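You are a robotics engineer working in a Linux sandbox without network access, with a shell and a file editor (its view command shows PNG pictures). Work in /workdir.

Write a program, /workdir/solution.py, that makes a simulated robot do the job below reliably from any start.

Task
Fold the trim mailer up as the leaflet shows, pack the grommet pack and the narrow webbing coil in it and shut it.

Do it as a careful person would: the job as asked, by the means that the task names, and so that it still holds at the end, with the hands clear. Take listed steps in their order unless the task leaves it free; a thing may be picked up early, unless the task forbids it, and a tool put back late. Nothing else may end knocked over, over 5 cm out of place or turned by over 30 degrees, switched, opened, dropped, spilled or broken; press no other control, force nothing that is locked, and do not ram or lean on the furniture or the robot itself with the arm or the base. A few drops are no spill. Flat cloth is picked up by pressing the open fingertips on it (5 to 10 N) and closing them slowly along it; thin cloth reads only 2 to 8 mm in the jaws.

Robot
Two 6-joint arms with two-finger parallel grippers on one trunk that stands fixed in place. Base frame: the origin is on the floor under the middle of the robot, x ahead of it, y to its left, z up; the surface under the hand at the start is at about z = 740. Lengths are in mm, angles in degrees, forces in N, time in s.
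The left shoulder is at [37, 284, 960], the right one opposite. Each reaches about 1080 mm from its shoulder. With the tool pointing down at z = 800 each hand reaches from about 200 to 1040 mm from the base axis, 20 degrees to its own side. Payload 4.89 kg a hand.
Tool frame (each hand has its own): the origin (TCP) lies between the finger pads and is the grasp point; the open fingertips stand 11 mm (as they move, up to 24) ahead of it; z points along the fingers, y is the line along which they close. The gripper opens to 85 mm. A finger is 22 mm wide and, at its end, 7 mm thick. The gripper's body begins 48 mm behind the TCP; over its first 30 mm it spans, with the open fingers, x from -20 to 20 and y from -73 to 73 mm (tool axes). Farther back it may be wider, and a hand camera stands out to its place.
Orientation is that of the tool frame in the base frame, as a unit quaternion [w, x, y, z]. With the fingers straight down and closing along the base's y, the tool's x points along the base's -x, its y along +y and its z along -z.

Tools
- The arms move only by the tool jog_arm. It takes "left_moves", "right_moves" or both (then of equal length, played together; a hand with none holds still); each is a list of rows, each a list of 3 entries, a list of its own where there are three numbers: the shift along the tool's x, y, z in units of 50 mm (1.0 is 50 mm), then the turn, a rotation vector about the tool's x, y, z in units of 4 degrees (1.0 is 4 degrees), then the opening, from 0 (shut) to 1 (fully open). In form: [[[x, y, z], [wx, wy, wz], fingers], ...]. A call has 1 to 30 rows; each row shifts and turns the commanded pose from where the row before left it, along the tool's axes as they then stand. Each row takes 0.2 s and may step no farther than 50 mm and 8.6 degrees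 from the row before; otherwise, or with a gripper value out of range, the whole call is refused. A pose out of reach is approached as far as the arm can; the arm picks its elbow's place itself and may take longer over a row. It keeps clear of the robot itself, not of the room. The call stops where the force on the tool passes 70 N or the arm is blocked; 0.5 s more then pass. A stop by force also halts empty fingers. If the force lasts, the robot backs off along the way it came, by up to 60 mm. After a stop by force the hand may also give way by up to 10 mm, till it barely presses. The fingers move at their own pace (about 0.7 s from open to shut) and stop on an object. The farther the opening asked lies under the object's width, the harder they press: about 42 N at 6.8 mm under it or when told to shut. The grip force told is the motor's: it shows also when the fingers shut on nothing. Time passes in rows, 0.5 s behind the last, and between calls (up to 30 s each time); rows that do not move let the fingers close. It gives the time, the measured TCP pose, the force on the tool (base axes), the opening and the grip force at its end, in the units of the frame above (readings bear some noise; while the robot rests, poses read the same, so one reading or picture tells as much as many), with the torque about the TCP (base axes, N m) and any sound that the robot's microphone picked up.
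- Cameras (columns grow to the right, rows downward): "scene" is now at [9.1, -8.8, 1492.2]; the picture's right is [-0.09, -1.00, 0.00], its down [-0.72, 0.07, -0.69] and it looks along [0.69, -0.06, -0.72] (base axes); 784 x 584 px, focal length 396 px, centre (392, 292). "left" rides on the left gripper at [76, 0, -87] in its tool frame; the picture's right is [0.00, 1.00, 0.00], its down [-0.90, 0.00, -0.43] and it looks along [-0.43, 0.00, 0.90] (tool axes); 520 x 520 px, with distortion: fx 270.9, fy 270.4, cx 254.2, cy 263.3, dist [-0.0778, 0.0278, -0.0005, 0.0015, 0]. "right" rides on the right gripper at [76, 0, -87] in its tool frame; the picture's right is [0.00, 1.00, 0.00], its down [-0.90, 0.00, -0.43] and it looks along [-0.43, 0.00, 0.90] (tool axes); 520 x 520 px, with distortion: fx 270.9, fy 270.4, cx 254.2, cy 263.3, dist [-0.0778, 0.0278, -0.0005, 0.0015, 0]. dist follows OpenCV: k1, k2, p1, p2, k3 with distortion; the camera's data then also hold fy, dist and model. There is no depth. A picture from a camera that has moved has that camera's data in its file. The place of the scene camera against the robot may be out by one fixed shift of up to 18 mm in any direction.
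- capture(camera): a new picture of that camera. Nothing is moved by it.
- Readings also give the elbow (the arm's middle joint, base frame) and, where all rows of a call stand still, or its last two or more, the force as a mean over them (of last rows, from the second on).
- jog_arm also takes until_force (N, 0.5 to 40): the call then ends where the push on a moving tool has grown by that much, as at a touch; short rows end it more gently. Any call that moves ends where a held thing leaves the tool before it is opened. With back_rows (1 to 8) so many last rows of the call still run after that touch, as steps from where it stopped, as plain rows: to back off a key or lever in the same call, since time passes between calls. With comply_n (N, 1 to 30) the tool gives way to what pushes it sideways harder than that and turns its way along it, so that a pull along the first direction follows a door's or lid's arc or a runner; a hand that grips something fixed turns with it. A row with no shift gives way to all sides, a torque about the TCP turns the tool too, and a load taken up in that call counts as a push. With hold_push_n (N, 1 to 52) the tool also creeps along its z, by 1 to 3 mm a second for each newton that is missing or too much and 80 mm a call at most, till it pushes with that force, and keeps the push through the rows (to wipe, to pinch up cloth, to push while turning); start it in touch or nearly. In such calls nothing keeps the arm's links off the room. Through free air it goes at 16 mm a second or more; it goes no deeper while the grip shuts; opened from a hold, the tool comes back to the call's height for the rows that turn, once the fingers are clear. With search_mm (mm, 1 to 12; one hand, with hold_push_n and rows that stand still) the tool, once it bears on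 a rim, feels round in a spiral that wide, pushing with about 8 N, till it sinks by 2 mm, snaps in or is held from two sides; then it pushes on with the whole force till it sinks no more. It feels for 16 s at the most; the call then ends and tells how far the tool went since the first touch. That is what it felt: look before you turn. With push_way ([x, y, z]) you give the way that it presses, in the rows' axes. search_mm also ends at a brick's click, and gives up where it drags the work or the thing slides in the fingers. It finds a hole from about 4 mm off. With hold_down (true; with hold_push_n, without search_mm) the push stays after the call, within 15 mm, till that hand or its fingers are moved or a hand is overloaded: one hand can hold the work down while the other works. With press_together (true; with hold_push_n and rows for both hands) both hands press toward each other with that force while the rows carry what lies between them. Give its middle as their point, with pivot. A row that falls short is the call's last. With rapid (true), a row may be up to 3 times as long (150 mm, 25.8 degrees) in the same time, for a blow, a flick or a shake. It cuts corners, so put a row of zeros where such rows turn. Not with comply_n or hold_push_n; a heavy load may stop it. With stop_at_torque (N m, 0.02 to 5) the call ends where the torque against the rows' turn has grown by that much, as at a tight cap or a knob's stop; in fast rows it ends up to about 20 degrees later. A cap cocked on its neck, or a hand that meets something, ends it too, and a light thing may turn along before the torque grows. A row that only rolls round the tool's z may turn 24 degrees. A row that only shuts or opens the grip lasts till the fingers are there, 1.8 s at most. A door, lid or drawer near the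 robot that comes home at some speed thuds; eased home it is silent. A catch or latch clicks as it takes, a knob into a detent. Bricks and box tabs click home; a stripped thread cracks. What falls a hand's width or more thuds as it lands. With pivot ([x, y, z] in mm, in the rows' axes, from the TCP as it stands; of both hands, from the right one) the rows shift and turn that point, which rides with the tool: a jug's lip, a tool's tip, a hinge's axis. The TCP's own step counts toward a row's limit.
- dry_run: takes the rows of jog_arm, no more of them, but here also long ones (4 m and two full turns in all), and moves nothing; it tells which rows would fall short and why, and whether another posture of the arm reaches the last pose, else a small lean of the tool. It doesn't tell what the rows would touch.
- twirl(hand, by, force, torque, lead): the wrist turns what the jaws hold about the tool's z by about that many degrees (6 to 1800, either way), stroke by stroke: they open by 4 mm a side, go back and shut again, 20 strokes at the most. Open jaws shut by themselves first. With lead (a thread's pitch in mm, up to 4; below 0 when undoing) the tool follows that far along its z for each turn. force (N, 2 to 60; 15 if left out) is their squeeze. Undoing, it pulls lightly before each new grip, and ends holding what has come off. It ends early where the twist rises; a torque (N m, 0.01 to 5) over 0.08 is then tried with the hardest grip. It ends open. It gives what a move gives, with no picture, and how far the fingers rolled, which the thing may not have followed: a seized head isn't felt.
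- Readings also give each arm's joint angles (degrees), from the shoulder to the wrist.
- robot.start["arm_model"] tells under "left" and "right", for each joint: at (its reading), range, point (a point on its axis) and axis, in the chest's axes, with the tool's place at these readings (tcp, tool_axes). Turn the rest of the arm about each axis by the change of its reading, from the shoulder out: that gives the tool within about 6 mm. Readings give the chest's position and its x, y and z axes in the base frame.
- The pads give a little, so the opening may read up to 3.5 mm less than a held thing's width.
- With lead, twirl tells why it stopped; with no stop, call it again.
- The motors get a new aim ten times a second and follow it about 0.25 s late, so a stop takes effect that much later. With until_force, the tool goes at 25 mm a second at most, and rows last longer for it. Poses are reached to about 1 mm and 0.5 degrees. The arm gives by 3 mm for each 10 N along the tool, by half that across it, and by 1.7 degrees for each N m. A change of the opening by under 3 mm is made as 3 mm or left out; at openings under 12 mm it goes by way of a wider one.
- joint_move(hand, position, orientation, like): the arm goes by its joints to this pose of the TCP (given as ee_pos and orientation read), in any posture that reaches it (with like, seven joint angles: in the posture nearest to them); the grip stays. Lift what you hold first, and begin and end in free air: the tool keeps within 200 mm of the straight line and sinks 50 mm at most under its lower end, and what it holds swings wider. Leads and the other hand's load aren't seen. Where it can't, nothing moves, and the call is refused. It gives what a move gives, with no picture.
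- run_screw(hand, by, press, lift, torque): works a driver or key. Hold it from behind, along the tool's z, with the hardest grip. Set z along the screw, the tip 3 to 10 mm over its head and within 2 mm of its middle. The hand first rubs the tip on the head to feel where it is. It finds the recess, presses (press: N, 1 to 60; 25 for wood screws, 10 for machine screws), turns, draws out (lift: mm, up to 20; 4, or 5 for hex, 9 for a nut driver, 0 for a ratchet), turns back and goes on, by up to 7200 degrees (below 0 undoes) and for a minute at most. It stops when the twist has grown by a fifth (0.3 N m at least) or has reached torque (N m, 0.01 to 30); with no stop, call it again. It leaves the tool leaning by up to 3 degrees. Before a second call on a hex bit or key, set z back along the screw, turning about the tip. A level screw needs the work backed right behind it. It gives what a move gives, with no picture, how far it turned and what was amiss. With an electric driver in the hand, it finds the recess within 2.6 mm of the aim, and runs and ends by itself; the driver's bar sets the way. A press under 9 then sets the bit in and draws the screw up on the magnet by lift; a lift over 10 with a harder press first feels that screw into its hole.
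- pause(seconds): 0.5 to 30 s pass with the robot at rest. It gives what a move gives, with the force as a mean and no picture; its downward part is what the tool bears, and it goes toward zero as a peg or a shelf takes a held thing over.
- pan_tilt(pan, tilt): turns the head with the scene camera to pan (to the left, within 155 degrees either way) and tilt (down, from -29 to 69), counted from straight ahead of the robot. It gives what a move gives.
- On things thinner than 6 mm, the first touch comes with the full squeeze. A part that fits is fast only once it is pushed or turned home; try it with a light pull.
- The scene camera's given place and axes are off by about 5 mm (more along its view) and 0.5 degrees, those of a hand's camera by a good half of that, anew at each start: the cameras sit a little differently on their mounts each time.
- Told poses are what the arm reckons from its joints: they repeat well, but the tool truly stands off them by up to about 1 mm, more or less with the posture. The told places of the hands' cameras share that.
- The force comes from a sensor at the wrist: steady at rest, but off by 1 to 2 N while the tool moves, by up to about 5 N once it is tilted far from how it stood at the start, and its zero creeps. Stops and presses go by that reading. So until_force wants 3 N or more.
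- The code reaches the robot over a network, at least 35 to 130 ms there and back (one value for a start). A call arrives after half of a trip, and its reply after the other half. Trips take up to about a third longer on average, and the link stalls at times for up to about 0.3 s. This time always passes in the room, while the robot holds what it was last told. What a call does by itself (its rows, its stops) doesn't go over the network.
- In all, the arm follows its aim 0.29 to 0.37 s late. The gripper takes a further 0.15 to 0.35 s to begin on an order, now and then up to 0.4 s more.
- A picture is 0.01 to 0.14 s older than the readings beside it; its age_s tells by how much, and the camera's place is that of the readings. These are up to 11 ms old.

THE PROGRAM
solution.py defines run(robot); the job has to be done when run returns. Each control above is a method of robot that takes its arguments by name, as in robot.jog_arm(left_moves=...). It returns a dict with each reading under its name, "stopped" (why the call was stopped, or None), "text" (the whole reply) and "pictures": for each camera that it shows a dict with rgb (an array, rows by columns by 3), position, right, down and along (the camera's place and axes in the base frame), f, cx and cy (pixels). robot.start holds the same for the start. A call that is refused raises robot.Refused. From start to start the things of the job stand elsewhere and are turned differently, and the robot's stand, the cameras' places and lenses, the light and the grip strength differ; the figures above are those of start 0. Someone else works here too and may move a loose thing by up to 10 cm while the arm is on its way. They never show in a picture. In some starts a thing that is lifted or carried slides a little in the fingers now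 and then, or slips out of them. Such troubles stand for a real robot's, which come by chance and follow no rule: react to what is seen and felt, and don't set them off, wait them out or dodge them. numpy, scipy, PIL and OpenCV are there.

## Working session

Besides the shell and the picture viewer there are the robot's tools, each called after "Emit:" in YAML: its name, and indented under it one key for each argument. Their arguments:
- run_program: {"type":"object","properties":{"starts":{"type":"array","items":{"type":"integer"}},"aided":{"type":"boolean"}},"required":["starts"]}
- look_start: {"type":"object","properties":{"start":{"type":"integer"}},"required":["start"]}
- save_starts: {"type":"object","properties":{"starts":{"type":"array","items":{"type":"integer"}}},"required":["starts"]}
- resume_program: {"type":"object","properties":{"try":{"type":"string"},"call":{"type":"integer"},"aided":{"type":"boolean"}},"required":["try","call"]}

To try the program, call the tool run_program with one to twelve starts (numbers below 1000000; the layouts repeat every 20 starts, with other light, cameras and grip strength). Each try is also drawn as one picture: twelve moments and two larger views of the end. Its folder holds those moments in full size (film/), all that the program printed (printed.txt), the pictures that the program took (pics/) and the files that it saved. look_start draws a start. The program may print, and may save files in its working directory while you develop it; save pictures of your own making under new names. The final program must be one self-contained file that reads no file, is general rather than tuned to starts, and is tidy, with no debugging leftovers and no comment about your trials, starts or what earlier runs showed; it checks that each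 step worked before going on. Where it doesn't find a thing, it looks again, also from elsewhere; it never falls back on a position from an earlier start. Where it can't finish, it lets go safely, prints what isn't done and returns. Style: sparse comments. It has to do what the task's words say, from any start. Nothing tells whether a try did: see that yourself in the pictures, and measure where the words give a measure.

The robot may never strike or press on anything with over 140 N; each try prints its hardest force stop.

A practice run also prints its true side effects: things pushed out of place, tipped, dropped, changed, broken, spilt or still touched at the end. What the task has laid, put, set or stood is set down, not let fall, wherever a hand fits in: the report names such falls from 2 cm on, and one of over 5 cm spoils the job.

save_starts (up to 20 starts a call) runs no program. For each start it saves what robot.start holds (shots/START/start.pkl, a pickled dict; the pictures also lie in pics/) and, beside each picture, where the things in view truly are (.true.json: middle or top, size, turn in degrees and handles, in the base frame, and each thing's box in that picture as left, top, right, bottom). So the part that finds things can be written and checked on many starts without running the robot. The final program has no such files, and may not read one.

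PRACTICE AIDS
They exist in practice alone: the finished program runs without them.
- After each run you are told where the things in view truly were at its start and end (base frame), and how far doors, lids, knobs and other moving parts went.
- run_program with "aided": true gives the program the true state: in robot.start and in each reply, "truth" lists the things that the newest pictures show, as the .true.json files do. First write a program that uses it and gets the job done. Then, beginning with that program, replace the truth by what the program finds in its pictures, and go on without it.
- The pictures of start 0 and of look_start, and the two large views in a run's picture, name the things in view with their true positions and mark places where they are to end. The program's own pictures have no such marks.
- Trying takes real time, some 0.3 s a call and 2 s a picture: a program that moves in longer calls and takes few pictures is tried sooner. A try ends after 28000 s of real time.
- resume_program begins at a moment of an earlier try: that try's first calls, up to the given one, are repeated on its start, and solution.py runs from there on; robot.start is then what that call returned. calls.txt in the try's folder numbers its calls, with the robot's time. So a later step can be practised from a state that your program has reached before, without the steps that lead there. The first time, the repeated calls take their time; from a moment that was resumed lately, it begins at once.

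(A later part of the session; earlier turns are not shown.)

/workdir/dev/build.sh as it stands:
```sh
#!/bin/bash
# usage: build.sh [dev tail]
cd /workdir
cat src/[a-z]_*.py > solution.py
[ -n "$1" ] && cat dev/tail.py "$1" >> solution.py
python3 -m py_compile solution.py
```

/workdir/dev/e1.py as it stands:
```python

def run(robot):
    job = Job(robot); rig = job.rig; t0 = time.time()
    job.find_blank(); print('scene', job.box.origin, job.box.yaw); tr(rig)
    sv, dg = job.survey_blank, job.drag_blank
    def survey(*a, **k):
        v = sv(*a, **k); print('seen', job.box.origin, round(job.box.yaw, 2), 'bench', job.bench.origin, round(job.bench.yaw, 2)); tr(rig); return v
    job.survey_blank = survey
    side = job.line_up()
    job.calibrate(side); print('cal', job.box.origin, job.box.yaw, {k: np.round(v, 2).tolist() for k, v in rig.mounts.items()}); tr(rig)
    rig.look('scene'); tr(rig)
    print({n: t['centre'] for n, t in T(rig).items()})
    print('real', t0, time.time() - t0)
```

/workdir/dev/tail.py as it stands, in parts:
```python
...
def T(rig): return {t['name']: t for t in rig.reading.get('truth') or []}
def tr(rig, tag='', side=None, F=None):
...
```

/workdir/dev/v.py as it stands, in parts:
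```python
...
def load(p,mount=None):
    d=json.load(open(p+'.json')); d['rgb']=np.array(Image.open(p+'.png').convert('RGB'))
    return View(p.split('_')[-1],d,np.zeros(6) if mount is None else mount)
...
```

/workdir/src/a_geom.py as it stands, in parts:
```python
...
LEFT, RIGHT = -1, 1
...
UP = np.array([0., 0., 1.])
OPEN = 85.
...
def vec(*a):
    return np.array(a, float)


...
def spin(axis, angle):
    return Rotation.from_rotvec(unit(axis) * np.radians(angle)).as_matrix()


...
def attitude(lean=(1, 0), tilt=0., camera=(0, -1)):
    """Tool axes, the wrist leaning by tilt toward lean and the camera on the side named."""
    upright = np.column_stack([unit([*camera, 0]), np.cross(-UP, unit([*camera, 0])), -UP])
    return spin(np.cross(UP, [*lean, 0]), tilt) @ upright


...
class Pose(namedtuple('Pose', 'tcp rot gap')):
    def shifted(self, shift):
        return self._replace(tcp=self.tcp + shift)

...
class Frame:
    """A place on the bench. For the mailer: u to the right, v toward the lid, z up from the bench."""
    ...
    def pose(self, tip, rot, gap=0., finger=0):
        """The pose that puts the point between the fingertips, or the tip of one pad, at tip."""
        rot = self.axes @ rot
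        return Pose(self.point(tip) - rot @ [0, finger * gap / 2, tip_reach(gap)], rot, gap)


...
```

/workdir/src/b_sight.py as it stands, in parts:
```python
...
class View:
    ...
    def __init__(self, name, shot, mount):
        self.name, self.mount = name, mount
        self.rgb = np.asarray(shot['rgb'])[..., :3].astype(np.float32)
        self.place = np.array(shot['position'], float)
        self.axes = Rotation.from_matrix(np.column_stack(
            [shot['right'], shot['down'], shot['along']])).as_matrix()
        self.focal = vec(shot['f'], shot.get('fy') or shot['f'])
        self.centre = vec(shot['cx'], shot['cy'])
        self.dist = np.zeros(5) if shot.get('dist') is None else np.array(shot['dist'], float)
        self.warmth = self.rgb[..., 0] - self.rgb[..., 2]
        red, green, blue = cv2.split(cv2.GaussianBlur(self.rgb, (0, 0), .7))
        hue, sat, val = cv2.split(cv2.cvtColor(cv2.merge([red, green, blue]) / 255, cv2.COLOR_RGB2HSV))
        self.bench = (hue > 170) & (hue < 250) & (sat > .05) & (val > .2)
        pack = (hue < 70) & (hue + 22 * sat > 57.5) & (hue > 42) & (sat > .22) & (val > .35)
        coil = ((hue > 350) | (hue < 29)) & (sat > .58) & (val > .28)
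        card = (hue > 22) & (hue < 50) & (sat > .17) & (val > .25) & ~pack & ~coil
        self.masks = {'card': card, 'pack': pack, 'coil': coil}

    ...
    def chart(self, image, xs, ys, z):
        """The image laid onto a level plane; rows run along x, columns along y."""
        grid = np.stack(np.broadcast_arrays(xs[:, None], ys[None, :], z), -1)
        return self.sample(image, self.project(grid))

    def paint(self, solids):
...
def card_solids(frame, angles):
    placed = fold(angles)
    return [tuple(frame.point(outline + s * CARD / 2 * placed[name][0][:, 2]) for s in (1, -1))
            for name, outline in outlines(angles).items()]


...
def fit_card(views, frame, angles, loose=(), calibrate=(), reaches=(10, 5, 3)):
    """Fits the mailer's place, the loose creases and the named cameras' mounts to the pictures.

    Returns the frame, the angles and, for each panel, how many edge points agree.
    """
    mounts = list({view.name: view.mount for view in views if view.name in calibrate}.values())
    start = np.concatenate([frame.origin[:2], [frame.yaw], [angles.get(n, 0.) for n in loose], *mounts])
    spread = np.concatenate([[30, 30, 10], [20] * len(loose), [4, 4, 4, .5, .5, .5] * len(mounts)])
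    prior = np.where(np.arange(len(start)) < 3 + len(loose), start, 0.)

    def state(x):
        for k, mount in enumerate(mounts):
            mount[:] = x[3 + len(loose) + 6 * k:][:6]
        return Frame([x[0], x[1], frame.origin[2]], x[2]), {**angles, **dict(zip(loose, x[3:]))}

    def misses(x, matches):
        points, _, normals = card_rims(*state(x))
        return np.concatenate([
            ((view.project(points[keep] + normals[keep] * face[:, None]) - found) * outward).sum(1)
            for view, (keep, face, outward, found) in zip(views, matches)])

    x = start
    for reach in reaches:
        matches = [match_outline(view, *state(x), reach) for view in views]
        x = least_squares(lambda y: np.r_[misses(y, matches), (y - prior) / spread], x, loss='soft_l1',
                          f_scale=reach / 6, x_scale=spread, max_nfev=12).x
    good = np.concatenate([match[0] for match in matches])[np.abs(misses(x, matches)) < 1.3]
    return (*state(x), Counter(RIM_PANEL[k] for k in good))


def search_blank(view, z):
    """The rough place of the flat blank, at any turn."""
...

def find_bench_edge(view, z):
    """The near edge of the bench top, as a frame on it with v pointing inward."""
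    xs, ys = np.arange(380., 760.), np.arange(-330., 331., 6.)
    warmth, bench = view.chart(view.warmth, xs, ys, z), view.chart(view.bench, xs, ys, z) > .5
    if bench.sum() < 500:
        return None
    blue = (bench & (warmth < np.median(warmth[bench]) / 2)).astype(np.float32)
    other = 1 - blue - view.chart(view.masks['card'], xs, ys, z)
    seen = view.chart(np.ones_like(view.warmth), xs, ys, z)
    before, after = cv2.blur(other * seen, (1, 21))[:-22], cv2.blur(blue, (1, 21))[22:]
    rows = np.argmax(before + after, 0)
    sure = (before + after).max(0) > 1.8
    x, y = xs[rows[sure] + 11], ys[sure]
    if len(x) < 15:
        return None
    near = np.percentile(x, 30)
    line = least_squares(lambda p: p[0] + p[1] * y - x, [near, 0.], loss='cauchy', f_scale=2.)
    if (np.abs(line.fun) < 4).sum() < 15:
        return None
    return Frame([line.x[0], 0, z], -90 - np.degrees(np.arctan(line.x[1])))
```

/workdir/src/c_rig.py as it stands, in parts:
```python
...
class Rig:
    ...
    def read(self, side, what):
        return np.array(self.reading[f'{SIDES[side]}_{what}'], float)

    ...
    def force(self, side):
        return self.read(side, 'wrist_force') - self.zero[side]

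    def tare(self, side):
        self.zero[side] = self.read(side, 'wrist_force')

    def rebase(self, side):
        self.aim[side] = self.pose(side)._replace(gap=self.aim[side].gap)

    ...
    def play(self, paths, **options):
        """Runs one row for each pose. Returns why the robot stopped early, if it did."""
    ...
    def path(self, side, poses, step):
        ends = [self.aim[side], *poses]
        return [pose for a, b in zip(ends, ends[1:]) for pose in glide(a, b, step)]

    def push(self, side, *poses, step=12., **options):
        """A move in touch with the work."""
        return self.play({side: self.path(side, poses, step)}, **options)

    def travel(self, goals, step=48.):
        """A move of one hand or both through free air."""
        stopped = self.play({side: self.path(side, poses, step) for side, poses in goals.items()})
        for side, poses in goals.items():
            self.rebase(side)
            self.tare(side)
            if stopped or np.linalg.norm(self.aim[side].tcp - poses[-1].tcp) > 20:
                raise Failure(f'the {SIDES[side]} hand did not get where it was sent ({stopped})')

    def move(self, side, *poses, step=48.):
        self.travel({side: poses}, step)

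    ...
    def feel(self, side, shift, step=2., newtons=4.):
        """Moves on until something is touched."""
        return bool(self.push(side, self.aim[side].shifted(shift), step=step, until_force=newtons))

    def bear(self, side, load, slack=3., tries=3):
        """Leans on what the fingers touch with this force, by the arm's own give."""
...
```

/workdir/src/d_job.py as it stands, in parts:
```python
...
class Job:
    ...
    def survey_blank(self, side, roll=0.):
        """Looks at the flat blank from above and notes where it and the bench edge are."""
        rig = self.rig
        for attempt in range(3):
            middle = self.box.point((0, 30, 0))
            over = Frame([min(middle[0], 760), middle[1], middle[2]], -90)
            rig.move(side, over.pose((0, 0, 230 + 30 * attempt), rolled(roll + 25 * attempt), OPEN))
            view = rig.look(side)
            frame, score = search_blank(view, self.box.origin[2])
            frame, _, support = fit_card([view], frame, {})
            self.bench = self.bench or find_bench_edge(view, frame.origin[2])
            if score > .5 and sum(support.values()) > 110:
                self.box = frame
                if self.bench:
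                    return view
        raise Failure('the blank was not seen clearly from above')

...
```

View /workdir/z.png

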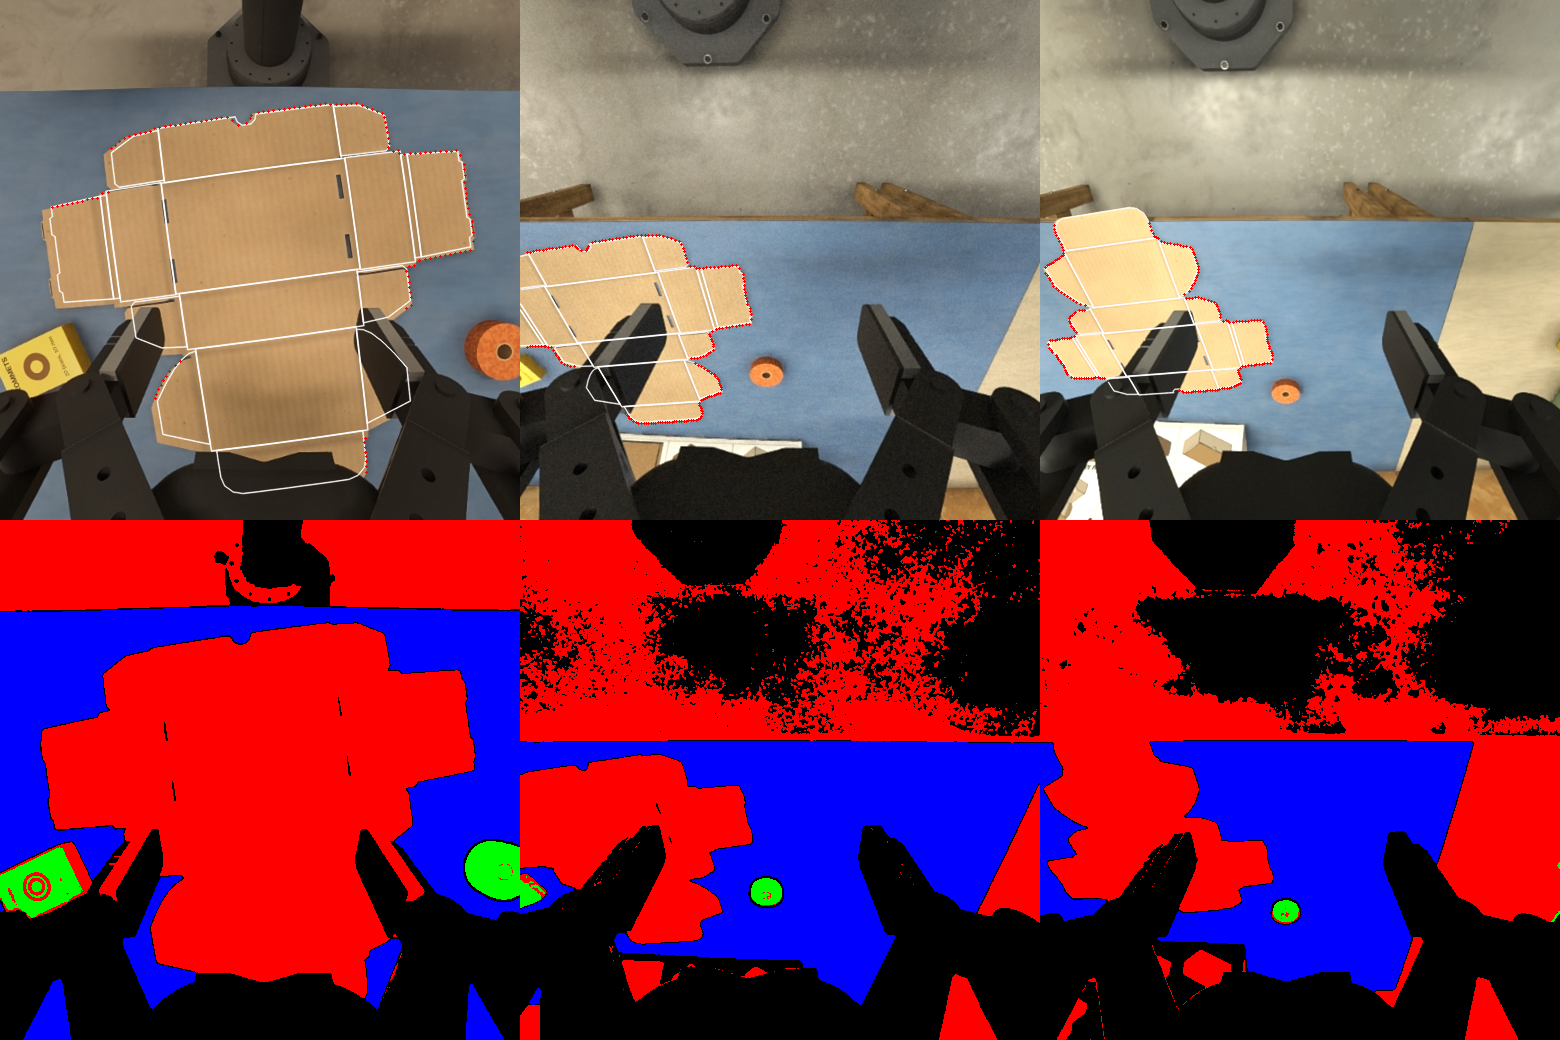

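```bash
cd /workdir; python3 - <<'E'
s=open('src/b_sight.py').read()
s=s.replace("def find_bench_edge(view, z):","def find_bench_edge(view, blank):")
s=s.replace("""    xs, ys = np.arange(380., 760.), np.arange(-330., 331., 6.)
""","""    xs, ys, z = np.arange(380., 760.), np.arange(-400., 401., 6.), blank.origin[2]
""")
s=s.replace("""    other = 1 - blue - view.chart(view.masks['card'], xs, ys, z)
    seen = view.chart(np.ones_like(view.warmth), xs, ys, z)
    before, after = cv2.blur(other * seen, (1, 21))[:-22], cv2.blur(blue, (1, 21))[22:]
""","""    hidden = cv2.dilate(view.paint(card_solids(blank, {})) | view.dark, np.ones((9, 9), np.uint8))
    other = (1 - blue) * view.chart(1 - hidden, xs, ys, z)
    before, after = cv2.blur(other, (1, 21))[:-22], cv2.blur(blue, (1, 21))[22:]
""")
s=s.replace("""        pack = (hue < 70)""","""        self.dark = val < .2
        pack = (hue < 70)""")
s=s.replace("[4, 4, 4, .5, .5, .5]","[3, 3, 6, .4, .4, .4]")
open('src/b_sight.py','w').write(s)
s=open('src/d_job.py').read()
s=s.replace("fit_card([view], frame, {})\n            self.bench = self.bench or find_bench_edge(view, frame.origin[2])","fit_card([view], frame, {}, calibrate=[view.name])\n            self.bench = self.bench or find_bench_edge(view, frame)")
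open('src/d_job.py','w').write(s)
E
cat > dev/t3.py <<'E'
exec(open('/workdir/dev/v.py').read())
for p in ['runs/002_start0/pics/003_right','runs/002_start0/pics/006_right','runs/003_start0/pics/006_right']+['shots/%d/pics/000_%s'%(i,c) for i in range(0,20,6) for c in('left','right')]:
    v=load(p); F,sc=search_blank(v,740.); G,_,n=fit_card([v],F,{},calibrate=[v.name]); B=find_bench_edge(v,G)
    print(p,B and (B.origin[0].round(1),B.yaw.round(2)),round(sc,2),G.origin,round(G.yaw,2),sum(n.values()),v.mount)
E
python3 dev/t3.py; dev/build.sh dev/e1.py
```

```text
runs/002_start0/pics/003_right (np.float64(553.7), np.float64(-90.06)) 0.75 [696.33 -42.29 740.  ] -81.88 249 [ 0.06 -0.35  8.2   0.01 -0.09 -0.04]
runs/002_start0/pics/006_right (np.float64(553.9), np.float64(-90.04)) 0.67 [695.93 -42.67 740.  ] -81.91 200 [ 0.06 -0.04  6.76  0.02 -0.15  0.  ]
runs/003_start0/pics/006_right (np.float64(551.5), np.float64(-89.9)) 0.33 [694.45 -43.13 740.  ] -81.91 82 [-0.05 -0.03  6.29  0.32 -0.14  0.  ]
shots/0/pics/000_left (np.float64(548.9), np.float64(-90.19)) 0.63 [692.33 -46.75 740.  ] -81.98 194 [ 0.03 -0.34  7.1  -0.17 -0.04 -0.02]
shots/0/pics/000_right (np.float64(554.6), np.float64(-89.93)) 0.64 [697.6  -45.71 740.  ] -81.71 204 [ 0.02 -0.37  9.75 -0.1  -0.14 -0.06]
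shots/6/pics/000_left (np.float64(555.7), np.float64(-90.03)) 0.58 [687.13  59.24 740.  ] -95.76 179 [-0.03 -0.29  8.83 -0.06  0.33  0.09]
shots/6/pics/000_right (np.float64(550.8), np.float64(-90.09)) 0.78 [682.44  53.07 740.  ] -95.82 234 [ 0.03 -0.38  8.73 -0.47 -0.03 -0.02]
shots/12/pics/000_left (np.float64(551.0), np.float64(-89.68)) 0.78 [721.46  -5.52 740.  ] -56.3 218 [-0.06 -0.31  4.18 -0.26  0.39  0.1 ]
shots/12/pics/000_right (np.float64(551.1), np.float64(-89.87)) 0.68 [721.5   -6.29 740.  ] -56.38 209 [-0.02 -0.18  1.53 -0.28  0.03  0.02]
shots/18/pics/000_left (np.float64(552.0), np.float64(-89.99)) 0.61 [780.13   5.07 740.  ] 156.45 174 [-0.01 -0.19  1.78 -0.2   0.04  0.02]
shots/18/pics/000_right (np.float64(550.8), np.float64(-89.82)) 0.82 [779.76   4.23 740.  ] 156.44 249 [-0.   -0.33  6.71 -0.51  0.24  0.08]
```

Emit:
run_program:
  starts: [10,15]
  aided: true

```text
start 10: the program crashed; ended at 20 s after 14 calls; force stops 0; side effects: none; picture: runs/013_start10/film.png
truly, at the start (base frame, mm): trim mailer middle [726.0, 7.0, 741.0], turned -100.0 degrees; grommet pack middle [918.0, -275.0, 748.0], turned -109.0 degrees; trim mailer inside top [730.0, 6.0, 743.0], turned -100.0 degrees; narrow webbing coil middle [861.0, 225.0, 748.0], turned -125.0 degrees; trim mailer left inner wall middle [757.0, 191.0, 741.0], turned to 0.0 degrees (shut 90.0, open 0.0); trim mailer left wall top middle [752.0, 159.0, 741.0], turned to 0.0 degrees (shut 90.0, open 0.0); trim mailer left front ear middle [662.0, 134.0, 741.0], turned to -0.0 degrees (shut 90.0, open 0.0); trim mailer left outer wall middle [746.0, 128.0, 741.0], turned to -0.0 degrees (shut 90.0, open 0.0); trim mailer left back ear middle [828.0, 106.0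, 741.0], turned to 0.0 degrees (shut 90.0, open 0.0); trim mailer right inner wall middle [695.0, -177.0, 741.0], turned to 0.0 degrees (shut 90.0, open 0.0); trim mailer front wall middle [642.0, 21.0, 741.0], turned to 0.0 degrees (shut 90.0, open 0.0); trim mailer right wall top middle [700.0, -146.0, 741.0], turned to 0.0 degrees (shut 90.0, open 0.0); trim mailer right outer wall middle [705.0, -114.0, 741.0], turned to -0.0 degrees (shut 90.0, open 0.0); trim mailer left lid wing middle [911.0, 80.0, 741.0], turned to 0.0 degrees (shut 90.0, open 0.0); trim mailer right front ear middle [624.0, -92.0, 741.0], turned to -0.0 degrees (shut 90.0, open 0.0); trim mailer back wall middle [810.0, -8.0, 741.0], turned to -0.0 degrees (shut 90.0, open 0.0)
truly, at the end (base frame, mm): trim mailer middle [663.0, 6.0, 742.0], turned -97.0 degrees; grommet pack middle [918.0, -275.0, 748.0], turned -109.0 degrees; trim mailer inside top [667.0, 5.0, 743.0], turned -97.0 degrees; narrow webbing coil middle [861.0, 225.0, 748.0], turned -125.0 degrees; trim mailer front wall middle [578.0, 16.0, 742.0], turned to 0.3 degrees (shut 90.0, open 0.0); trim mailer back wall middle [748.0, -5.0, 742.0], turned to 0.0 degrees (shut 90.0, open 0.0); trim mailer right outer wall middle [648.0, -116.0, 742.0], turned to 0.1 degrees (shut 90.0, open 0.0); trim mailer right front ear middle [565.0, -98.0, 742.0], turned to 0.3 degrees (shut 90.0, open 0.0); trim mailer left outer wall middle [678.0, 127.0, 742.0], turned to 0.1 degrees (shut 90.0, open 0.0); trim mailer left front ear middle [593.0, 130.0, 742.0], turned to 0.4 degrees (shut 90.0, open 0.0); trim mailer right wall top middle [644.0, -148.0, 742.0], turned to -0.0 degrees (shut 90.0, open 0.0); trim mailer right back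 ear middle [732.0, -118.0, 742.0], turned to 0.3 degrees (shut 90.0, open 0.0); trim mailer left back ear middle [760.0, 109.0, 742.0], turned to 0.3 degrees (shut 90.0, open 0.0); trim mailer left wall top middle [682.0, 160.0, 742.0], turned to -0.1 degrees (shut 90.0, open 0.0); trim mailer right inner wall middle [640.0, -179.0, 742.0], turned to -0.0 degrees (shut 90.0, open 0.0); trim mailer lid middle [831.0, -15.0, 742.0], turned to -0.0 degrees (shut 90.0, open 0.0)
truly, parts that move: trim mailer left inner wall turns from 90 (shut) to 0 (open) degrees: 0 at the start, 0 to 0 on the way, 0 at the end; trim mailer left wall top turns from 90 (shut) to 0 (open) degrees: 0 at the start, -0.1 to 0 on the way, -0.1 at the end; trim mailer left front ear turns from 90 (shut) to 0 (open) degrees: -0 at the start, -0 to 0.4 on the way, 0.4 at the end; trim mailer left outer wall turns from 90 (shut) to 0 (open) degrees: -0 at the start, -0 to 0.1 on the way, 0.1 at the end; trim mailer left back ear turns from 90 (shut) to 0 (open) degrees: 0 at the start, 0 to 0.3 on the way, 0.3 at the end; trim mailer right inner wall turns from 90 (shut) to 0 (open) degrees: 0 at the start, 0 to 0 on the way, -0 at the end; trim mailer front wall turns from 90 (shut) to 0 (open) degrees: 0 at the start, 0 to 0.3 on the way, 0.3 at the end; trim mailer right wall top turns from 90 (shut) to 0 (open) degrees: 0 at the start, 0 to 0 on the way, -0 at the end
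scene [733.5   4.  740. ] -99.92501328647786
  1.1  |  | 726,7 y-100 | L(-0,0,-0) R(0,0,0)   
seen [727.   4. 740.] -99.28 bench [554.2   0.  740. ] -89.59
  9.4  |  | 726,7 y-100 | L(0,0,0) R(0,0,-0)   
Traceback (most recent call last):
  File "solution.py", line 606, in run
    side = job.line_up()
  File "solution.py", line 566, in line_up
    self.drag_blank(side)
    ~~~~~~~~~~~~~~~^^^^^^
  File "solution.py", line 554, in drag_blank
    rig.move(side, rig.aim[side].shifted(30 * UP))
    ~~~~~~~~^^^^^^^^^^^^^^^^^^^^^^^^^^^^^^^^^^^^^^
  File "solution.py", line 448, in move
    self.travel({side: poses}, step)
    ~~~~~~~~~~~^^^^^^^^^^^^^^^^^^^^^
  File "solution.py", line 445, in travel
    raise Failure(f'the {SIDES[side]} hand did not get where it was sent ({stopped})')
<run_path>.Failure: the left hand did not get where it was sent (stopped in row 1 (left hand): the held thing left the tool; the commanded pose is now the measured one)

start 15: the program crashed; ended at 92 s after 47 calls; force stops 0; side effects: none; picture: runs/013_start15/film.png
truly, at the start (base frame, mm): trim mailer middle [809.0, -31.0, 741.0], turned 98.0 degrees; grommet pack middle [773.0, -346.0, 748.0], turned -116.0 degrees; trim mailer inside top [805.0, -32.0, 743.0], turned 98.0 degrees; narrow webbing coil middle [906.0, 212.0, 748.0], turned 126.0 degrees; trim mailer left lid wing middle [654.0, -156.0, 741.0], turned to 0.0 degrees (shut 90.0, open 0.0); trim mailer right lid wing middle [626.0, 48.0, 741.0], turned to 0.0 degrees (shut 90.0, open 0.0); trim mailer tuck flap middle [562.0, -65.0, 741.0], turned to -0.0 degrees (shut 90.0, open 0.0); trim mailer left back ear middle [741.0, -156.0, 741.0], turned to 0.0 degrees (shut 90.0, open 0.0); trim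 mailer right back ear middle [710.0, 71.0, 741.0], turned to 0.0 degrees (shut 90.0, open 0.0); trim mailer lid middle [641.0, -54.0, 741.0], turned to -0.0 degrees (shut 90.0, open 0.0); trim mailer right inner wall middle [784.0, 154.0, 741.0], turned to 0.0 degrees (shut 90.0, open 0.0); trim mailer left inner wall middle [834.0, -216.0, 741.0], turned to 0.0 degrees (shut 90.0, open 0.0); trim mailer right wall top middle [788.0, 122.0, 741.0], turned to 0.0 degrees (shut 90.0, open 0.0); trim mailer left wall top middle [830.0, -185.0, 741.0], turned to 0.0 degrees (shut 90.0, open 0.0); trim mailer left outer wall middle [825.0, -153.0, 741.0], turned to -0.0 degrees (shut 90.0, open 0.0); trim mailer back wall middle [724.0, -43.0, 741.0], turned to -0.0 degrees (shut 90.0, open 0.0)
truly, at the end (base frame, mm): trim mailer middle [657.0, 17.0, 742.0], turned 147.0 degrees; trim mailer inside top [655.0, 14.0, 743.0], turned 147.0 degrees; narrow webbing coil middle [906.0, 212.0, 748.0], turned 126.0 degrees; trim mailer back wall middle [611.0, -55.0, 742.0], turned to 0.0 degrees (shut 90.0, open 0.0); trim mailer front wall middle [703.0, 89.0, 742.0], turned to 0.2 degrees (shut 90.0, open 0.0); trim mailer right outer wall middle [554.0, 83.0, 742.0], turned to 0.0 degrees (shut 90.0, open 0.0); trim mailer right back ear middle [515.0, 8.0, 742.0], turned to 0.3 degrees (shut 90.0, open 0.0); trim mailer left outer wall middle [760.0, -49.0, 742.0], turned to 0.3 degrees (shut 90.0, open 0.0); trim mailer left back ear middle [708.0, -116.0, 742.0], turned to 0.4 degrees (shut 90.0, open 0.0); trim mailer lid middle [566.0, -125.0, 742.0], turned to -0.0 degrees (shut 90.0, open 0.0); trim mailer right wall top middle [527.0, 101.0, 742.0], turned to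 -0.0 degrees (shut 90.0, open 0.0); trim mailer right front ear middle [606.0, 150.0, 742.0], turned to 0.0 degrees (shut 90.0, open 0.0); trim mailer left wall top middle [787.0, -67.0, 742.0], turned to -0.1 degrees (shut 90.0, open 0.0); trim mailer left front ear middle [799.0, 26.0, 742.0], turned to 0.1 degrees (shut 90.0, open 0.0); trim mailer right lid wing middle [478.0, -70.0, 742.0], turned to 0.2 degrees (shut 90.0, open 0.0); trim mailer right inner wall middle [500.0, 118.0, 742.0], turned to -0.0 degrees (shut 90.0, open 0.0)
truly, parts that move: trim mailer left lid wing turns from 90 (shut) to 0 (open) degrees: 0 at the start, 0 to 0.4 on the way, 0.4 at the end; trim mailer right lid wing turns from 90 (shut) to 0 (open) degrees: 0 at the start, 0 to 0.2 on the way, 0.2 at the end; trim mailer tuck flap turns from 90 (shut) to 0 (open) degrees: -0 at the start, -0 to -0 on the way, 0 at the end; trim mailer left back ear turns from 90 (shut) to 0 (open) degrees: 0 at the start, 0 to 0.4 on the way, 0.4 at the end; trim mailer right back ear turns from 90 (shut) to 0 (open) degrees: 0 at the start, 0 to 0.3 on the way, 0.3 at the end; trim mailer lid turns from 90 (shut) to 0 (open) degrees: -0 at the start, -0 to -0 on the way, -0 at the end; trim mailer right inner wall turns from 90 (shut) to 0 (open) degrees: 0 at the start, 0 to 0 on the way, -0 at the end; trim mailer left inner wall turns from 90 (shut) to 0 (open) degrees: 0 at the start, 0 to 0 on the way, -0 at the end
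scene [824.9 -36.4 740. ] 97.39517776892353
  1.2  |  | 809,-31 y98 | L(0,0,0) R(0,0,0)   
seen [809.9 -28.7 740. ] 97.59 bench [553.9   0.  740. ] -90.05
  8.0  |  | 809,-31 y98 | L(-0,0,-0) R(0,0,0)   
seen [740.4  11.3 740.3] 119.63 bench [553.9   0.  740.3] -90.05
 28.1  |  | 739,11 y120 | L(0,0,0) R(0,0,0)   
seen [707.2  17.9 740.3] 130.93 bench [553.9   0.  740.3] -90.05
 45.1  |  | 706,19 y131 | L(0,0,0) R(0,0,0)   
seen [690.9  18.6 740.3] 136.61 bench [553.9   0.  740.3] -90.05
 61.7  |  | 688,21 y137 | L(-0,0,0) R(0,0,0)   
seen [674.9  16.6 740.1] 142.14 bench [553.9   0.  740.1] -90.05
 78.8  |  | 672,19 y142 | L(0,0,0) R(0,0,0)   
Traceback (most recent call last):
  File "solution.py", line 606, in run
    side = job.line_up()
  File "solution.py", line 567, in line_up
    raise Failure('the blank could not be lined up')
<run_path>.Failure: the blank could not be lined up
```

```bash
cd /workdir; cat runs/013_start10/calls.txt; head -22 runs/013_start15/calls.txt
```

```text
1 1.1 s pan_tilt
2 1.2 s capture
3 3.5 s jog_arm
4 6.4 s jog_arm
5 6.5 s capture
6 9.4 s jog_arm
7 9.4 s capture
8 12.1 s jog_arm
9 14.0 s jog_arm
10 14.9 s jog_arm
11 15.8 s jog_arm
12 16.7 s jog_arm
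13 19.0 s jog_arm
14 19.9 s jog_arm
1 1.2 s pan_tilt
2 1.3 s capture
3 3.7 s jog_arm
4 6.0 s jog_arm
5 6.1 s capture
6 8.0 s jog_arm
7 8.2 s capture
8 12.7 s jog_arm
9 14.6 s jog_arm
10 15.7 s jog_arm
11 16.6 s jog_arm
12 17.5 s jog_arm
13 24.3 s jog_arm
14 25.2 s jog_arm
15 28.1 s jog_arm
16 28.2 s capture
17 31.8 s jog_arm
18 33.6 s jog_arm
19 34.5 s jog_arm
20 35.5 s jog_arm
21 41.6 s jog_arm
22 42.5 s jog_arm
```

View /workdir/runs/013_start10/film.png

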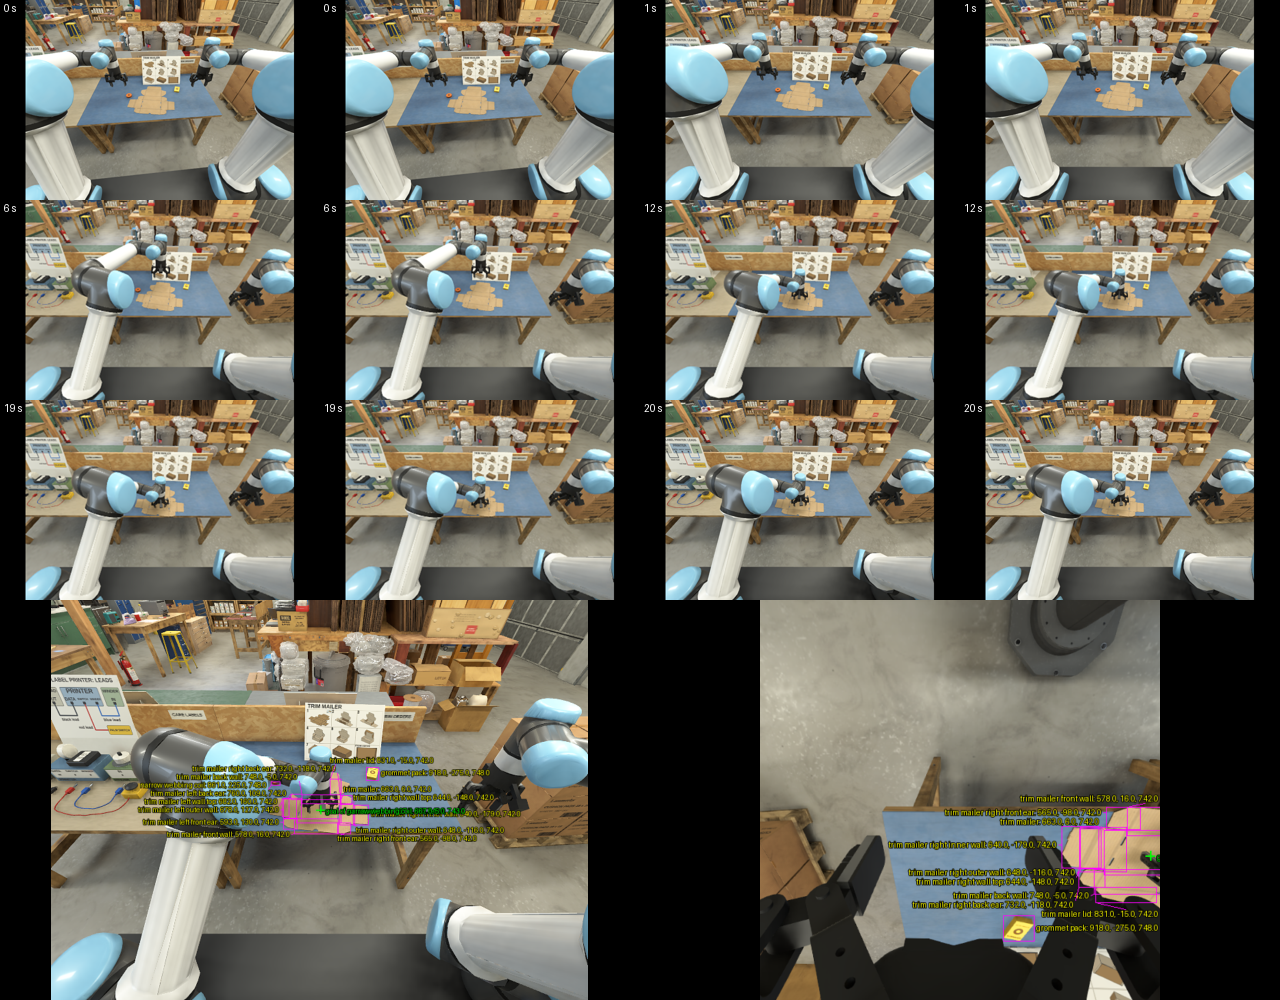

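```bash
cd /workdir; python3 - <<'E'
s=open('src/c_rig.py').read()
s=s.replace("""        stopped = self.play({side: self.path(side, poses, step) for side, poses in goals.items()})
        for side""","""        stopped = self.play({side: self.path(side, poses, step) for side, poses in goals.items()})
        if stopped and 'left the tool' in stopped:
            stopped = self.play({side: self.path(side, poses, step) for side, poses in goals.items()})
        for side""")
open('src/c_rig.py','w').write(s)
E
cat > dev/e1.py <<'E'

def run(robot):
    job = Job(robot); rig = job.rig; s = LEFT
    rig.tare(s); rig.aim[s] = rig.aim[s]._replace(gap=OPEN)
    def t(tag): tr(rig, tag, s); print('      M', rig.read(s, 'moment').round(2).tolist(), rig.read(s, 'width'))
    rig.feel(s, -16 * UP); t('touch')
    for N in (4, 14, 30):
        rig.bear(s, -N * UP, slack=1.5); t('N%d' % N)
        rig.push(s, rig.aim[s].shifted(vec(-30, 0, 0)), step=5); t('slow -30')
        rig.push(s, rig.aim[s].shifted(vec(30, 0, 0)), step=30); t('fast +30')
        a = rig.aim[s]
        rig.push(s, a._replace(rot=spin(UP, 16) @ a.rot)); t('turn 16')
        rig.push(s, a); t('back')
E
dev/build.sh dev/e1.py
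```

```text
(no output)
```

Emit:
resume_program:
  try: "013_start10"
  call: 8
  aided: true

```text
start 10: the program ran to its end; ended at 38 s after 22 calls; force stops 1, the hardest at 70 N; side effects: to box is still touched; picture: runs/014_start10/film.png
truly, at the start (base frame, mm): trim mailer middle [726.0, 7.0, 741.0], turned -100.0 degrees; grommet pack middle [918.0, -275.0, 748.0], turned -109.0 degrees; trim mailer inside top [730.0, 6.0, 743.0], turned -100.0 degrees; narrow webbing coil middle [861.0, 225.0, 748.0], turned -125.0 degrees; trim mailer left inner wall middle [757.0, 191.0, 741.0], turned to 0.0 degrees (shut 90.0, open 0.0); trim mailer left wall top middle [752.0, 159.0, 741.0], turned to 0.0 degrees (shut 90.0, open 0.0); trim mailer left front ear middle [662.0, 134.0, 741.0], turned to -0.0 degrees (shut 90.0, open 0.0); trim mailer left outer wall middle [746.0, 128.0, 741.0], turned to -0.0 degrees (shut 90.0, open 0.0); trim mailer left back ear middle [828.0, 106.0, 741.0], turned to 0.0 degrees (shut 90.0, open 0.0); trim mailer right inner wall middle [695.0, -177.0, 741.0], turned to 0.0 degrees (shut 90.0, open 0.0); trim mailer front wall middle [642.0, 21.0, 741.0], turned to 0.0 degrees (shut 90.0, open 0.0); trim mailer right wall top middle [700.0, -146.0, 741.0], turned to 0.0 degrees (shut 90.0, open 0.0); trim mailer right outer wall middle [705.0, -114.0, 741.0], turned to -0.0 degrees (shut 90.0, open 0.0); trim mailer left lid wing middle [911.0, 80.0, 741.0], turned to 0.0 degrees (shut 90.0, open 0.0); trim mailer right front ear middle [624.0, -92.0, 741.0], turned to -0.0 degrees (shut 90.0, open 0.0); trim mailer back wall middle [810.0, -8.0, 741.0], turned to -0.0 degrees (shut 90.0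, open 0.0)
truly, at the end (base frame, mm): trim mailer middle [708.0, 7.0, 741.0], turned -99.0 degrees; grommet pack middle [918.0, -275.0, 748.0], turned -109.0 degrees; trim mailer inside top [712.0, 7.0, 743.0], turned -99.0 degrees; narrow webbing coil middle [861.0, 225.0, 748.0], turned -125.0 degrees; trim mailer back wall middle [792.0, -6.0, 741.0], turned to 0.0 degrees (shut 90.0, open 0.0); trim mailer front wall middle [623.0, 20.0, 742.0], turned to 0.4 degrees (shut 90.0, open 0.0); trim mailer left outer wall middle [726.0, 128.0, 742.0], turned to 0.1 degrees (shut 90.0, open 0.0); trim mailer right outer wall middle [689.0, -114.0, 742.0], turned to 0.1 degrees (shut 90.0, open 0.0); trim mailer left back ear middle [808.0, 108.0, 742.0], turned to 0.9 degrees (shut 90.0, open 0.0); trim mailer right back ear middle [773.0, -119.0, 742.0], turned to 0.6 degrees (shut 90.0, open 0.0); trim mailer lid middle [875.0, -19.0, 741.0], turned to -0.0 degrees (shut 90.0, open 0.0); trim mailer left wall top middle [731.0, 160.0, 742.0], turned to -0.1 degrees (shut 90.0, open 0.0); trim mailer left front ear middle [642.0, 134.0, 742.0], turned to 0.6 degrees (shut 90.0, open 0.0); trim mailer right wall top middle [684.0, -146.0, 742.0], turned to -0.0 degrees (shut 90.0, open 0.0); trim mailer right front ear middle [607.0, -93.0, 742.0], turned to 0.5 degrees (shut 90.0, open 0.0); trim mailer left lid wing middle [892.0, 83.0, 742.0], turned to 0.3 degrees (shut 90.0, open 0.0)
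truly, parts that move: trim mailer left inner wall turns from 90 (shut) to 0 (open) degrees: 0 at the start, -0.1 to 0 on the way, -0.1 at the end; trim mailer left wall top turns from 90 (shut) to 0 (open) degrees: 0 at the start, -0.1 to 0 on the way, -0.1 at the end; trim mailer left front ear turns from 90 (shut) to 0 (open) degrees: -0 at the start, -0 to 0.6 on the way, 0.6 at the end; trim mailer left outer wall turns from 90 (shut) to 0 (open) degrees: -0 at the start, -0 to 0.6 on the way, 0.1 at the end; trim mailer left back ear turns from 90 (shut) to 0 (open) degrees: 0 at the start, 0 to 0.9 on the way, 0.9 at the end; trim mailer right inner wall turns from 90 (shut) to 0 (open) degrees: 0 at the start, 0 to 0 on the way, 0 at the end; trim mailer front wall turns from 90 (shut) to 0 (open) degrees: 0 at the start, 0 to 0.4 on the way, 0.4 at the end; trim mailer right wall top turns from 90 (shut) to 0 (open) degrees: 0 at the start, 0 to 0 on the way, -0 at the end
 14.0 touch |  | 726,7 y-100 | L(-0,0,1) R(0,0,0) [726.    4.2 754.1]  stopped in row 6 (left hand): the force on the too
      M [-0.06, -0.07, -0.01] 85.3
 16.7 N4 |  | 726,7 y-100 | L(-1,0,4) R(0,0,0) [726.1   4.7 754. ]  
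      M [-0.07, -0.02, -0.02] 85.5
 18.6 slow -30 |  | 707,7 y-100 | L(2,-0,6) R(0,0,0) [696.5   5.1 753.9]  
      M [0.11, -0.06, 0.0] 85.5
 19.6 fast +30 |  | 721,6 y-100 | L(-2,-1,5) R(1,0,0) [724.5   4.7 754. ]  
      M [0.0, -0.06, 0.0] 85.5
 20.7 turn 16 |  | 722,6 y-100 | L(-0,-1,5) R(0,0,0) [725.7   4.6 754.1]  
      M [0.06, -0.12, -0.17] 85.3
 21.8 back |  | 721,6 y-100 | L(-0,-0,6) R(0,0,0) [726.4   4.4 754.3]  
      M [0.04, -0.11, 0.18] 85.3
 24.5 N14 |  | 721,6 y-100 | L(-1,1,13) R(0,0,0) [726.4   4.4 754. ]  
      M [0.02, -0.07, 0.14] 85.5
 26.5 slow -30 |  | 694,7 y-100 | L(4,-1,8) R(0,0,0) [697.6   5.6 751.9]  
      M [-0.03, -0.01, 0.02] 87.6
 27.4 fast +30 |  | 713,6 y-100 | L(-3,-1,6) R(0,-0,0) [724.5   4.4 751.1]  
      M [0.14, -0.1, 0.02] 88.1
 28.5 turn 16 |  | 713,6 y-100 | L(-1,-1,7) R(0,-0,0) [725.9   4.8 750.5]  
      M [-0.06, 0.02, -0.15] 88.1
 29.6 back |  | 713,6 y-100 | L(0,-0,6) R(0,0,0) [726.2   5.  750.3]  
      M [0.11, -0.09, 0.16] 88.1
 32.6 N30 |  | 713,6 y-100 | L(-2,1,28) R(0,0,0) [726.1   4.8 749.7]  
      M [0.05, 0.07, 0.14] 88.1
 34.7 slow -30 |  | 689,8 y-99 | L(-1,-1,2) R(0,0,-0) [701.1   5.7 750.1]  stopped in row 6 (left hand): the force on the too
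      M [0.1, 0.03, -0.01] 88.1
 35.6 fast +30 |  | 708,7 y-99 | L(-2,-1,5) R(0,0,0) [730.9   5.4 751.3]  
      M [0.06, -0.03, -0.01] 87.2
 36.7 turn 16 |  | 708,7 y-99 | L(-0,-0,6) R(0,0,0) [732.3   5.8 751.4]  
      M [0.09, -0.1, -0.15] 87.2
 37.8 back |  | 708,7 y-99 | L(1,-1,5) R(0,0,0) [731.7   5.  751.6]  
      M [-0.04, 0.0, 0.13] 87.2
```

```bash
cd /workdir; cat > dev/e1.py <<'E'

def run(robot):
    job = Job(robot); rig = job.rig; s = LEFT
    def where(): return np.array(T(rig)['trim mailer']['centre'][:2])
    def test(tag, shift, step, **k):
        a, p = where(), rig.pose(s).tcp
        st = rig.push(s, rig.aim[s].shifted(shift), step=step, **k)
        if k: rig.rebase(s)
        print(tag, 'hand', (rig.pose(s).tcp - p), 'blank', where() - a, 'F', rig.force(s), rig.read(s, 'width'), st and st[:60])
    for name, gap, lean, tilt, N in (('shut', 0, (0, -1), 0, 6), ('shut lean x', 0, (0, -1), 30, 6), ('shut lean y', 0, (-1, 0), 35, 6), ('shut lean y', 0, (-1, 0), 35, 15), ('60 lean x', 60, (0, -1), 20, 6)):
        F = Frame([*where(), 740], -90)
        rig.move(s, rig.aim[s].shifted(12 * UP), F.pose((0, 0, 20), attitude(lean, tilt), gap), F.pose((0, 0, 11), attitude(lean, tilt), gap))
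        rig.feel(s, -16 * UP); rig.bear(s, -N * UP, slack=2, tries=2); print(name, N, rig.force(s))
        test(' slow', vec(-30, 0, 0), 6); test(' slow', vec(30, 0, 0), 6); test(' fast', vec(0, 30, 0), 30); test(' fast', vec(0, -30, 0), 30)
    rig.move(s, rig.aim[s].shifted(20 * UP))
E
dev/build.sh dev/e1.py
```

```text
(no output)
```

Emit:
resume_program:
  try: "013_start10"
  call: 8
  aided: true

```text
start 10: the program ran to its end; ended at 67 s after 41 calls; force stops 0; side effects: none; picture: runs/015_start10/film.png
truly, at the start (base frame, mm): trim mailer middle [726.0, 7.0, 741.0], turned -100.0 degrees; grommet pack middle [918.0, -275.0, 748.0], turned -109.0 degrees; trim mailer inside top [730.0, 6.0, 743.0], turned -100.0 degrees; narrow webbing coil middle [861.0, 225.0, 748.0], turned -125.0 degrees; trim mailer left inner wall middle [757.0, 191.0, 741.0], turned to 0.0 degrees (shut 90.0, open 0.0); trim mailer left wall top middle [752.0, 159.0, 741.0], turned to 0.0 degrees (shut 90.0, open 0.0); trim mailer left front ear middle [662.0, 134.0, 741.0], turned to -0.0 degrees (shut 90.0, open 0.0); trim mailer left outer wall middle [746.0, 128.0, 741.0], turned to -0.0 degrees (shut 90.0, open 0.0); trim mailer left back ear middle [828.0, 106.0, 741.0], turned to 0.0 degrees (shut 90.0, open 0.0); trim mailer right inner wall middle [695.0, -177.0, 741.0], turned to 0.0 degrees (shut 90.0, open 0.0); trim mailer front wall middle [642.0, 21.0, 741.0], turned to 0.0 degrees (shut 90.0, open 0.0); trim mailer right wall top middle [700.0, -146.0, 741.0], turned to 0.0 degrees (shut 90.0, open 0.0); trim mailer right outer wall middle [705.0, -114.0, 741.0], turned to -0.0 degrees (shut 90.0, open 0.0); trim mailer left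 lid wing middle [911.0, 80.0, 741.0], turned to 0.0 degrees (shut 90.0, open 0.0); trim mailer right front ear middle [624.0, -92.0, 741.0], turned to -0.0 degrees (shut 90.0, open 0.0); trim mailer back wall middle [810.0, -8.0, 741.0], turned to -0.0 degrees (shut 90.0, open 0.0)
truly, at the end (base frame, mm): trim mailer middle [754.0, -6.0, 742.0], turned -101.0 degrees; grommet pack middle [918.0, -275.0, 748.0], turned -109.0 degrees; trim mailer inside top [758.0, -7.0, 743.0], turned -101.0 degrees; narrow webbing coil middle [862.0, 226.0, 748.0], turned -126.0 degrees; trim mailer front wall middle [670.0, 10.0, 742.0], turned to 0.2 degrees (shut 90.0, open 0.0); trim mailer back wall middle [838.0, -22.0, 742.0], turned to -0.0 degrees (shut 90.0, open 0.0); trim mailer right outer wall middle [731.0, -126.0, 742.0], turned to 0.0 degrees (shut 90.0, open 0.0); trim mailer left outer wall middle [777.0, 115.0, 742.0], turned to 0.1 degrees (shut 90.0, open 0.0); trim mailer right front ear middle [650.0, -103.0, 742.0], turned to 0.0 degrees (shut 90.0, open 0.0); trim mailer left front ear middle [692.0, 123.0, 742.0], turned to 0.0 degrees (shut 90.0, open 0.0); trim mailer right back ear middle [816.0, -134.0, 742.0], turned to 0.3 degrees (shut 90.0, open 0.0); trim mailer right wall top middle [725.0, -158.0, 742.0], turned to -0.0 degrees (shut 90.0, open 0.0); trim mailer left back ear middle [858.0, 91.0, 742.0], turned to 0.0 degrees (shut 90.0, open 0.0); trim mailer left wall top middle [783.0, 146.0, 742.0], turned to 0.0 degrees (shut 90.0, open 0.0); trim mailer right inner wall middle [720.0, -189.0, 742.0], turned to 0.0 degrees (shut 90.0, open 0.0); trim mailer lid middle [921.0, -37.0, 741.0], turned to 0.0 degrees (shut 90.0, open 0.0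)
truly, parts that move: trim mailer left inner wall turns from 90 (shut) to 0 (open) degrees: 0 at the start, 0 to 0 on the way, 0 at the end; trim mailer left wall top turns from 90 (shut) to 0 (open) degrees: 0 at the start, 0 to 0 on the way, 0 at the end; trim mailer left front ear turns from 90 (shut) to 0 (open) degrees: -0 at the start, -0 to -0 on the way, 0 at the end; trim mailer left outer wall turns from 90 (shut) to 0 (open) degrees: -0 at the start, -0 to 0.2 on the way, 0.1 at the end; trim mailer left back ear turns from 90 (shut) to 0 (open) degrees: 0 at the start, 0 to 0 on the way, 0 at the end; trim mailer right inner wall turns from 90 (shut) to 0 (open) degrees: 0 at the start, 0 to 0 on the way, 0 at the end; trim mailer front wall turns from 90 (shut) to 0 (open) degrees: 0 at the start, 0 to 0.2 on the way, 0.2 at the end; trim mailer right wall top turns from 90 (shut) to 0 (open) degrees: 0 at the start, 0 to 0 on the way, -0 at the end
shut 6 [-0.9  1.3  4.2]
 slow hand [-30.2   0.4   0. ] blank [-12.   0.] F [1.4 0.8 7. ] 0.0 None
 slow hand [29.4 -0.4  0. ] blank [14. -1.] F [-2.7 -0.3  5.5] 0.0 None
 fast hand [ 0.5 29.2  0.1] blank [ 1. 10.] F [-0.8 -1.8  6. ] 0.0 None
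 fast hand [  0.2 -27.7  -0.1] blank [  2. -11.] F [0.2 2.3 4.5] 0.0 None
shut lean x 6 [-0.6  0.3  4.1]
 slow hand [-29.3   0.   -0.3] blank [-17.   0.] F [ 3.1 -0.2  4.8] 0.0 None
 slow hand [28.7 -0.4  0.2] blank [22. -1.] F [-2.1 -0.6  6.3] 0.0 None
 fast hand [ 0.  28.7  0.2] blank [ 1. 12.] F [-0.8 -3.   7. ] 0.0 None
 fast hand [  0.9 -26.8   0. ] blank [  2. -13.] F [-5.3  3.6 12. ] 0.0 None
shut lean y 6 [-1.3  1.9  4.1]
 slow hand [-29.6   0.    0.1] blank [-14.  -1.] F [1.8 0.2 2.8] 0.0 None
 slow hand [29.5  0.  -0.2] blank [18. -4.] F [-2.9  0.2  5.4] 0.0 None
 fast hand [ 0.3 28.6  0. ] blank [ 0. 14.] F [ 0.  -3.   5.5] 0.0 None
 fast hand [  0.1 -27.7   0.4] blank [  2. -16.] F [0.9 1.1 2.3] 0.0 None
shut lean y 15 [-3.5  2.7 10.3]
 slow hand [-27.9  -0.3  -0.1] blank [-18.  -1.] F [3.  0.1 7.9] 0.0 None
 slow hand [27.   0.2 -0.2] blank [20. -4.] F [-3.7  1.2 10.7] 0.0 None
 fast hand [ 0.9 28.9  0.3] blank [ 1. 19.] F [-2.4 -3.2 10.1] 0.0 None
 fast hand [  0.3 -27.7   0.1] blank [  1. -20.] F [-0.9  2.2  6.7] 0.0 None
60 lean x 6 [-0.9 -0.3  5.1]
 slow hand [-28.7   0.    0.4] blank [-19.  -2.] F [2.1 0.5 3.8] 60.3 None
 slow hand [28.1 -0.5 -0.4] blank [21. -1.] F [-3.3  0.   5.4] 60.3 None
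 fast hand [ 0.5 29.3  0.2] blank [ 1. 14.] F [-1.9 -1.7  7.4] 60.3 None
 fast hand [  0.5 -27.8  -0.2] blank [  1. -10.] F [-0.2  2.2  4.8] 60.8 None
```

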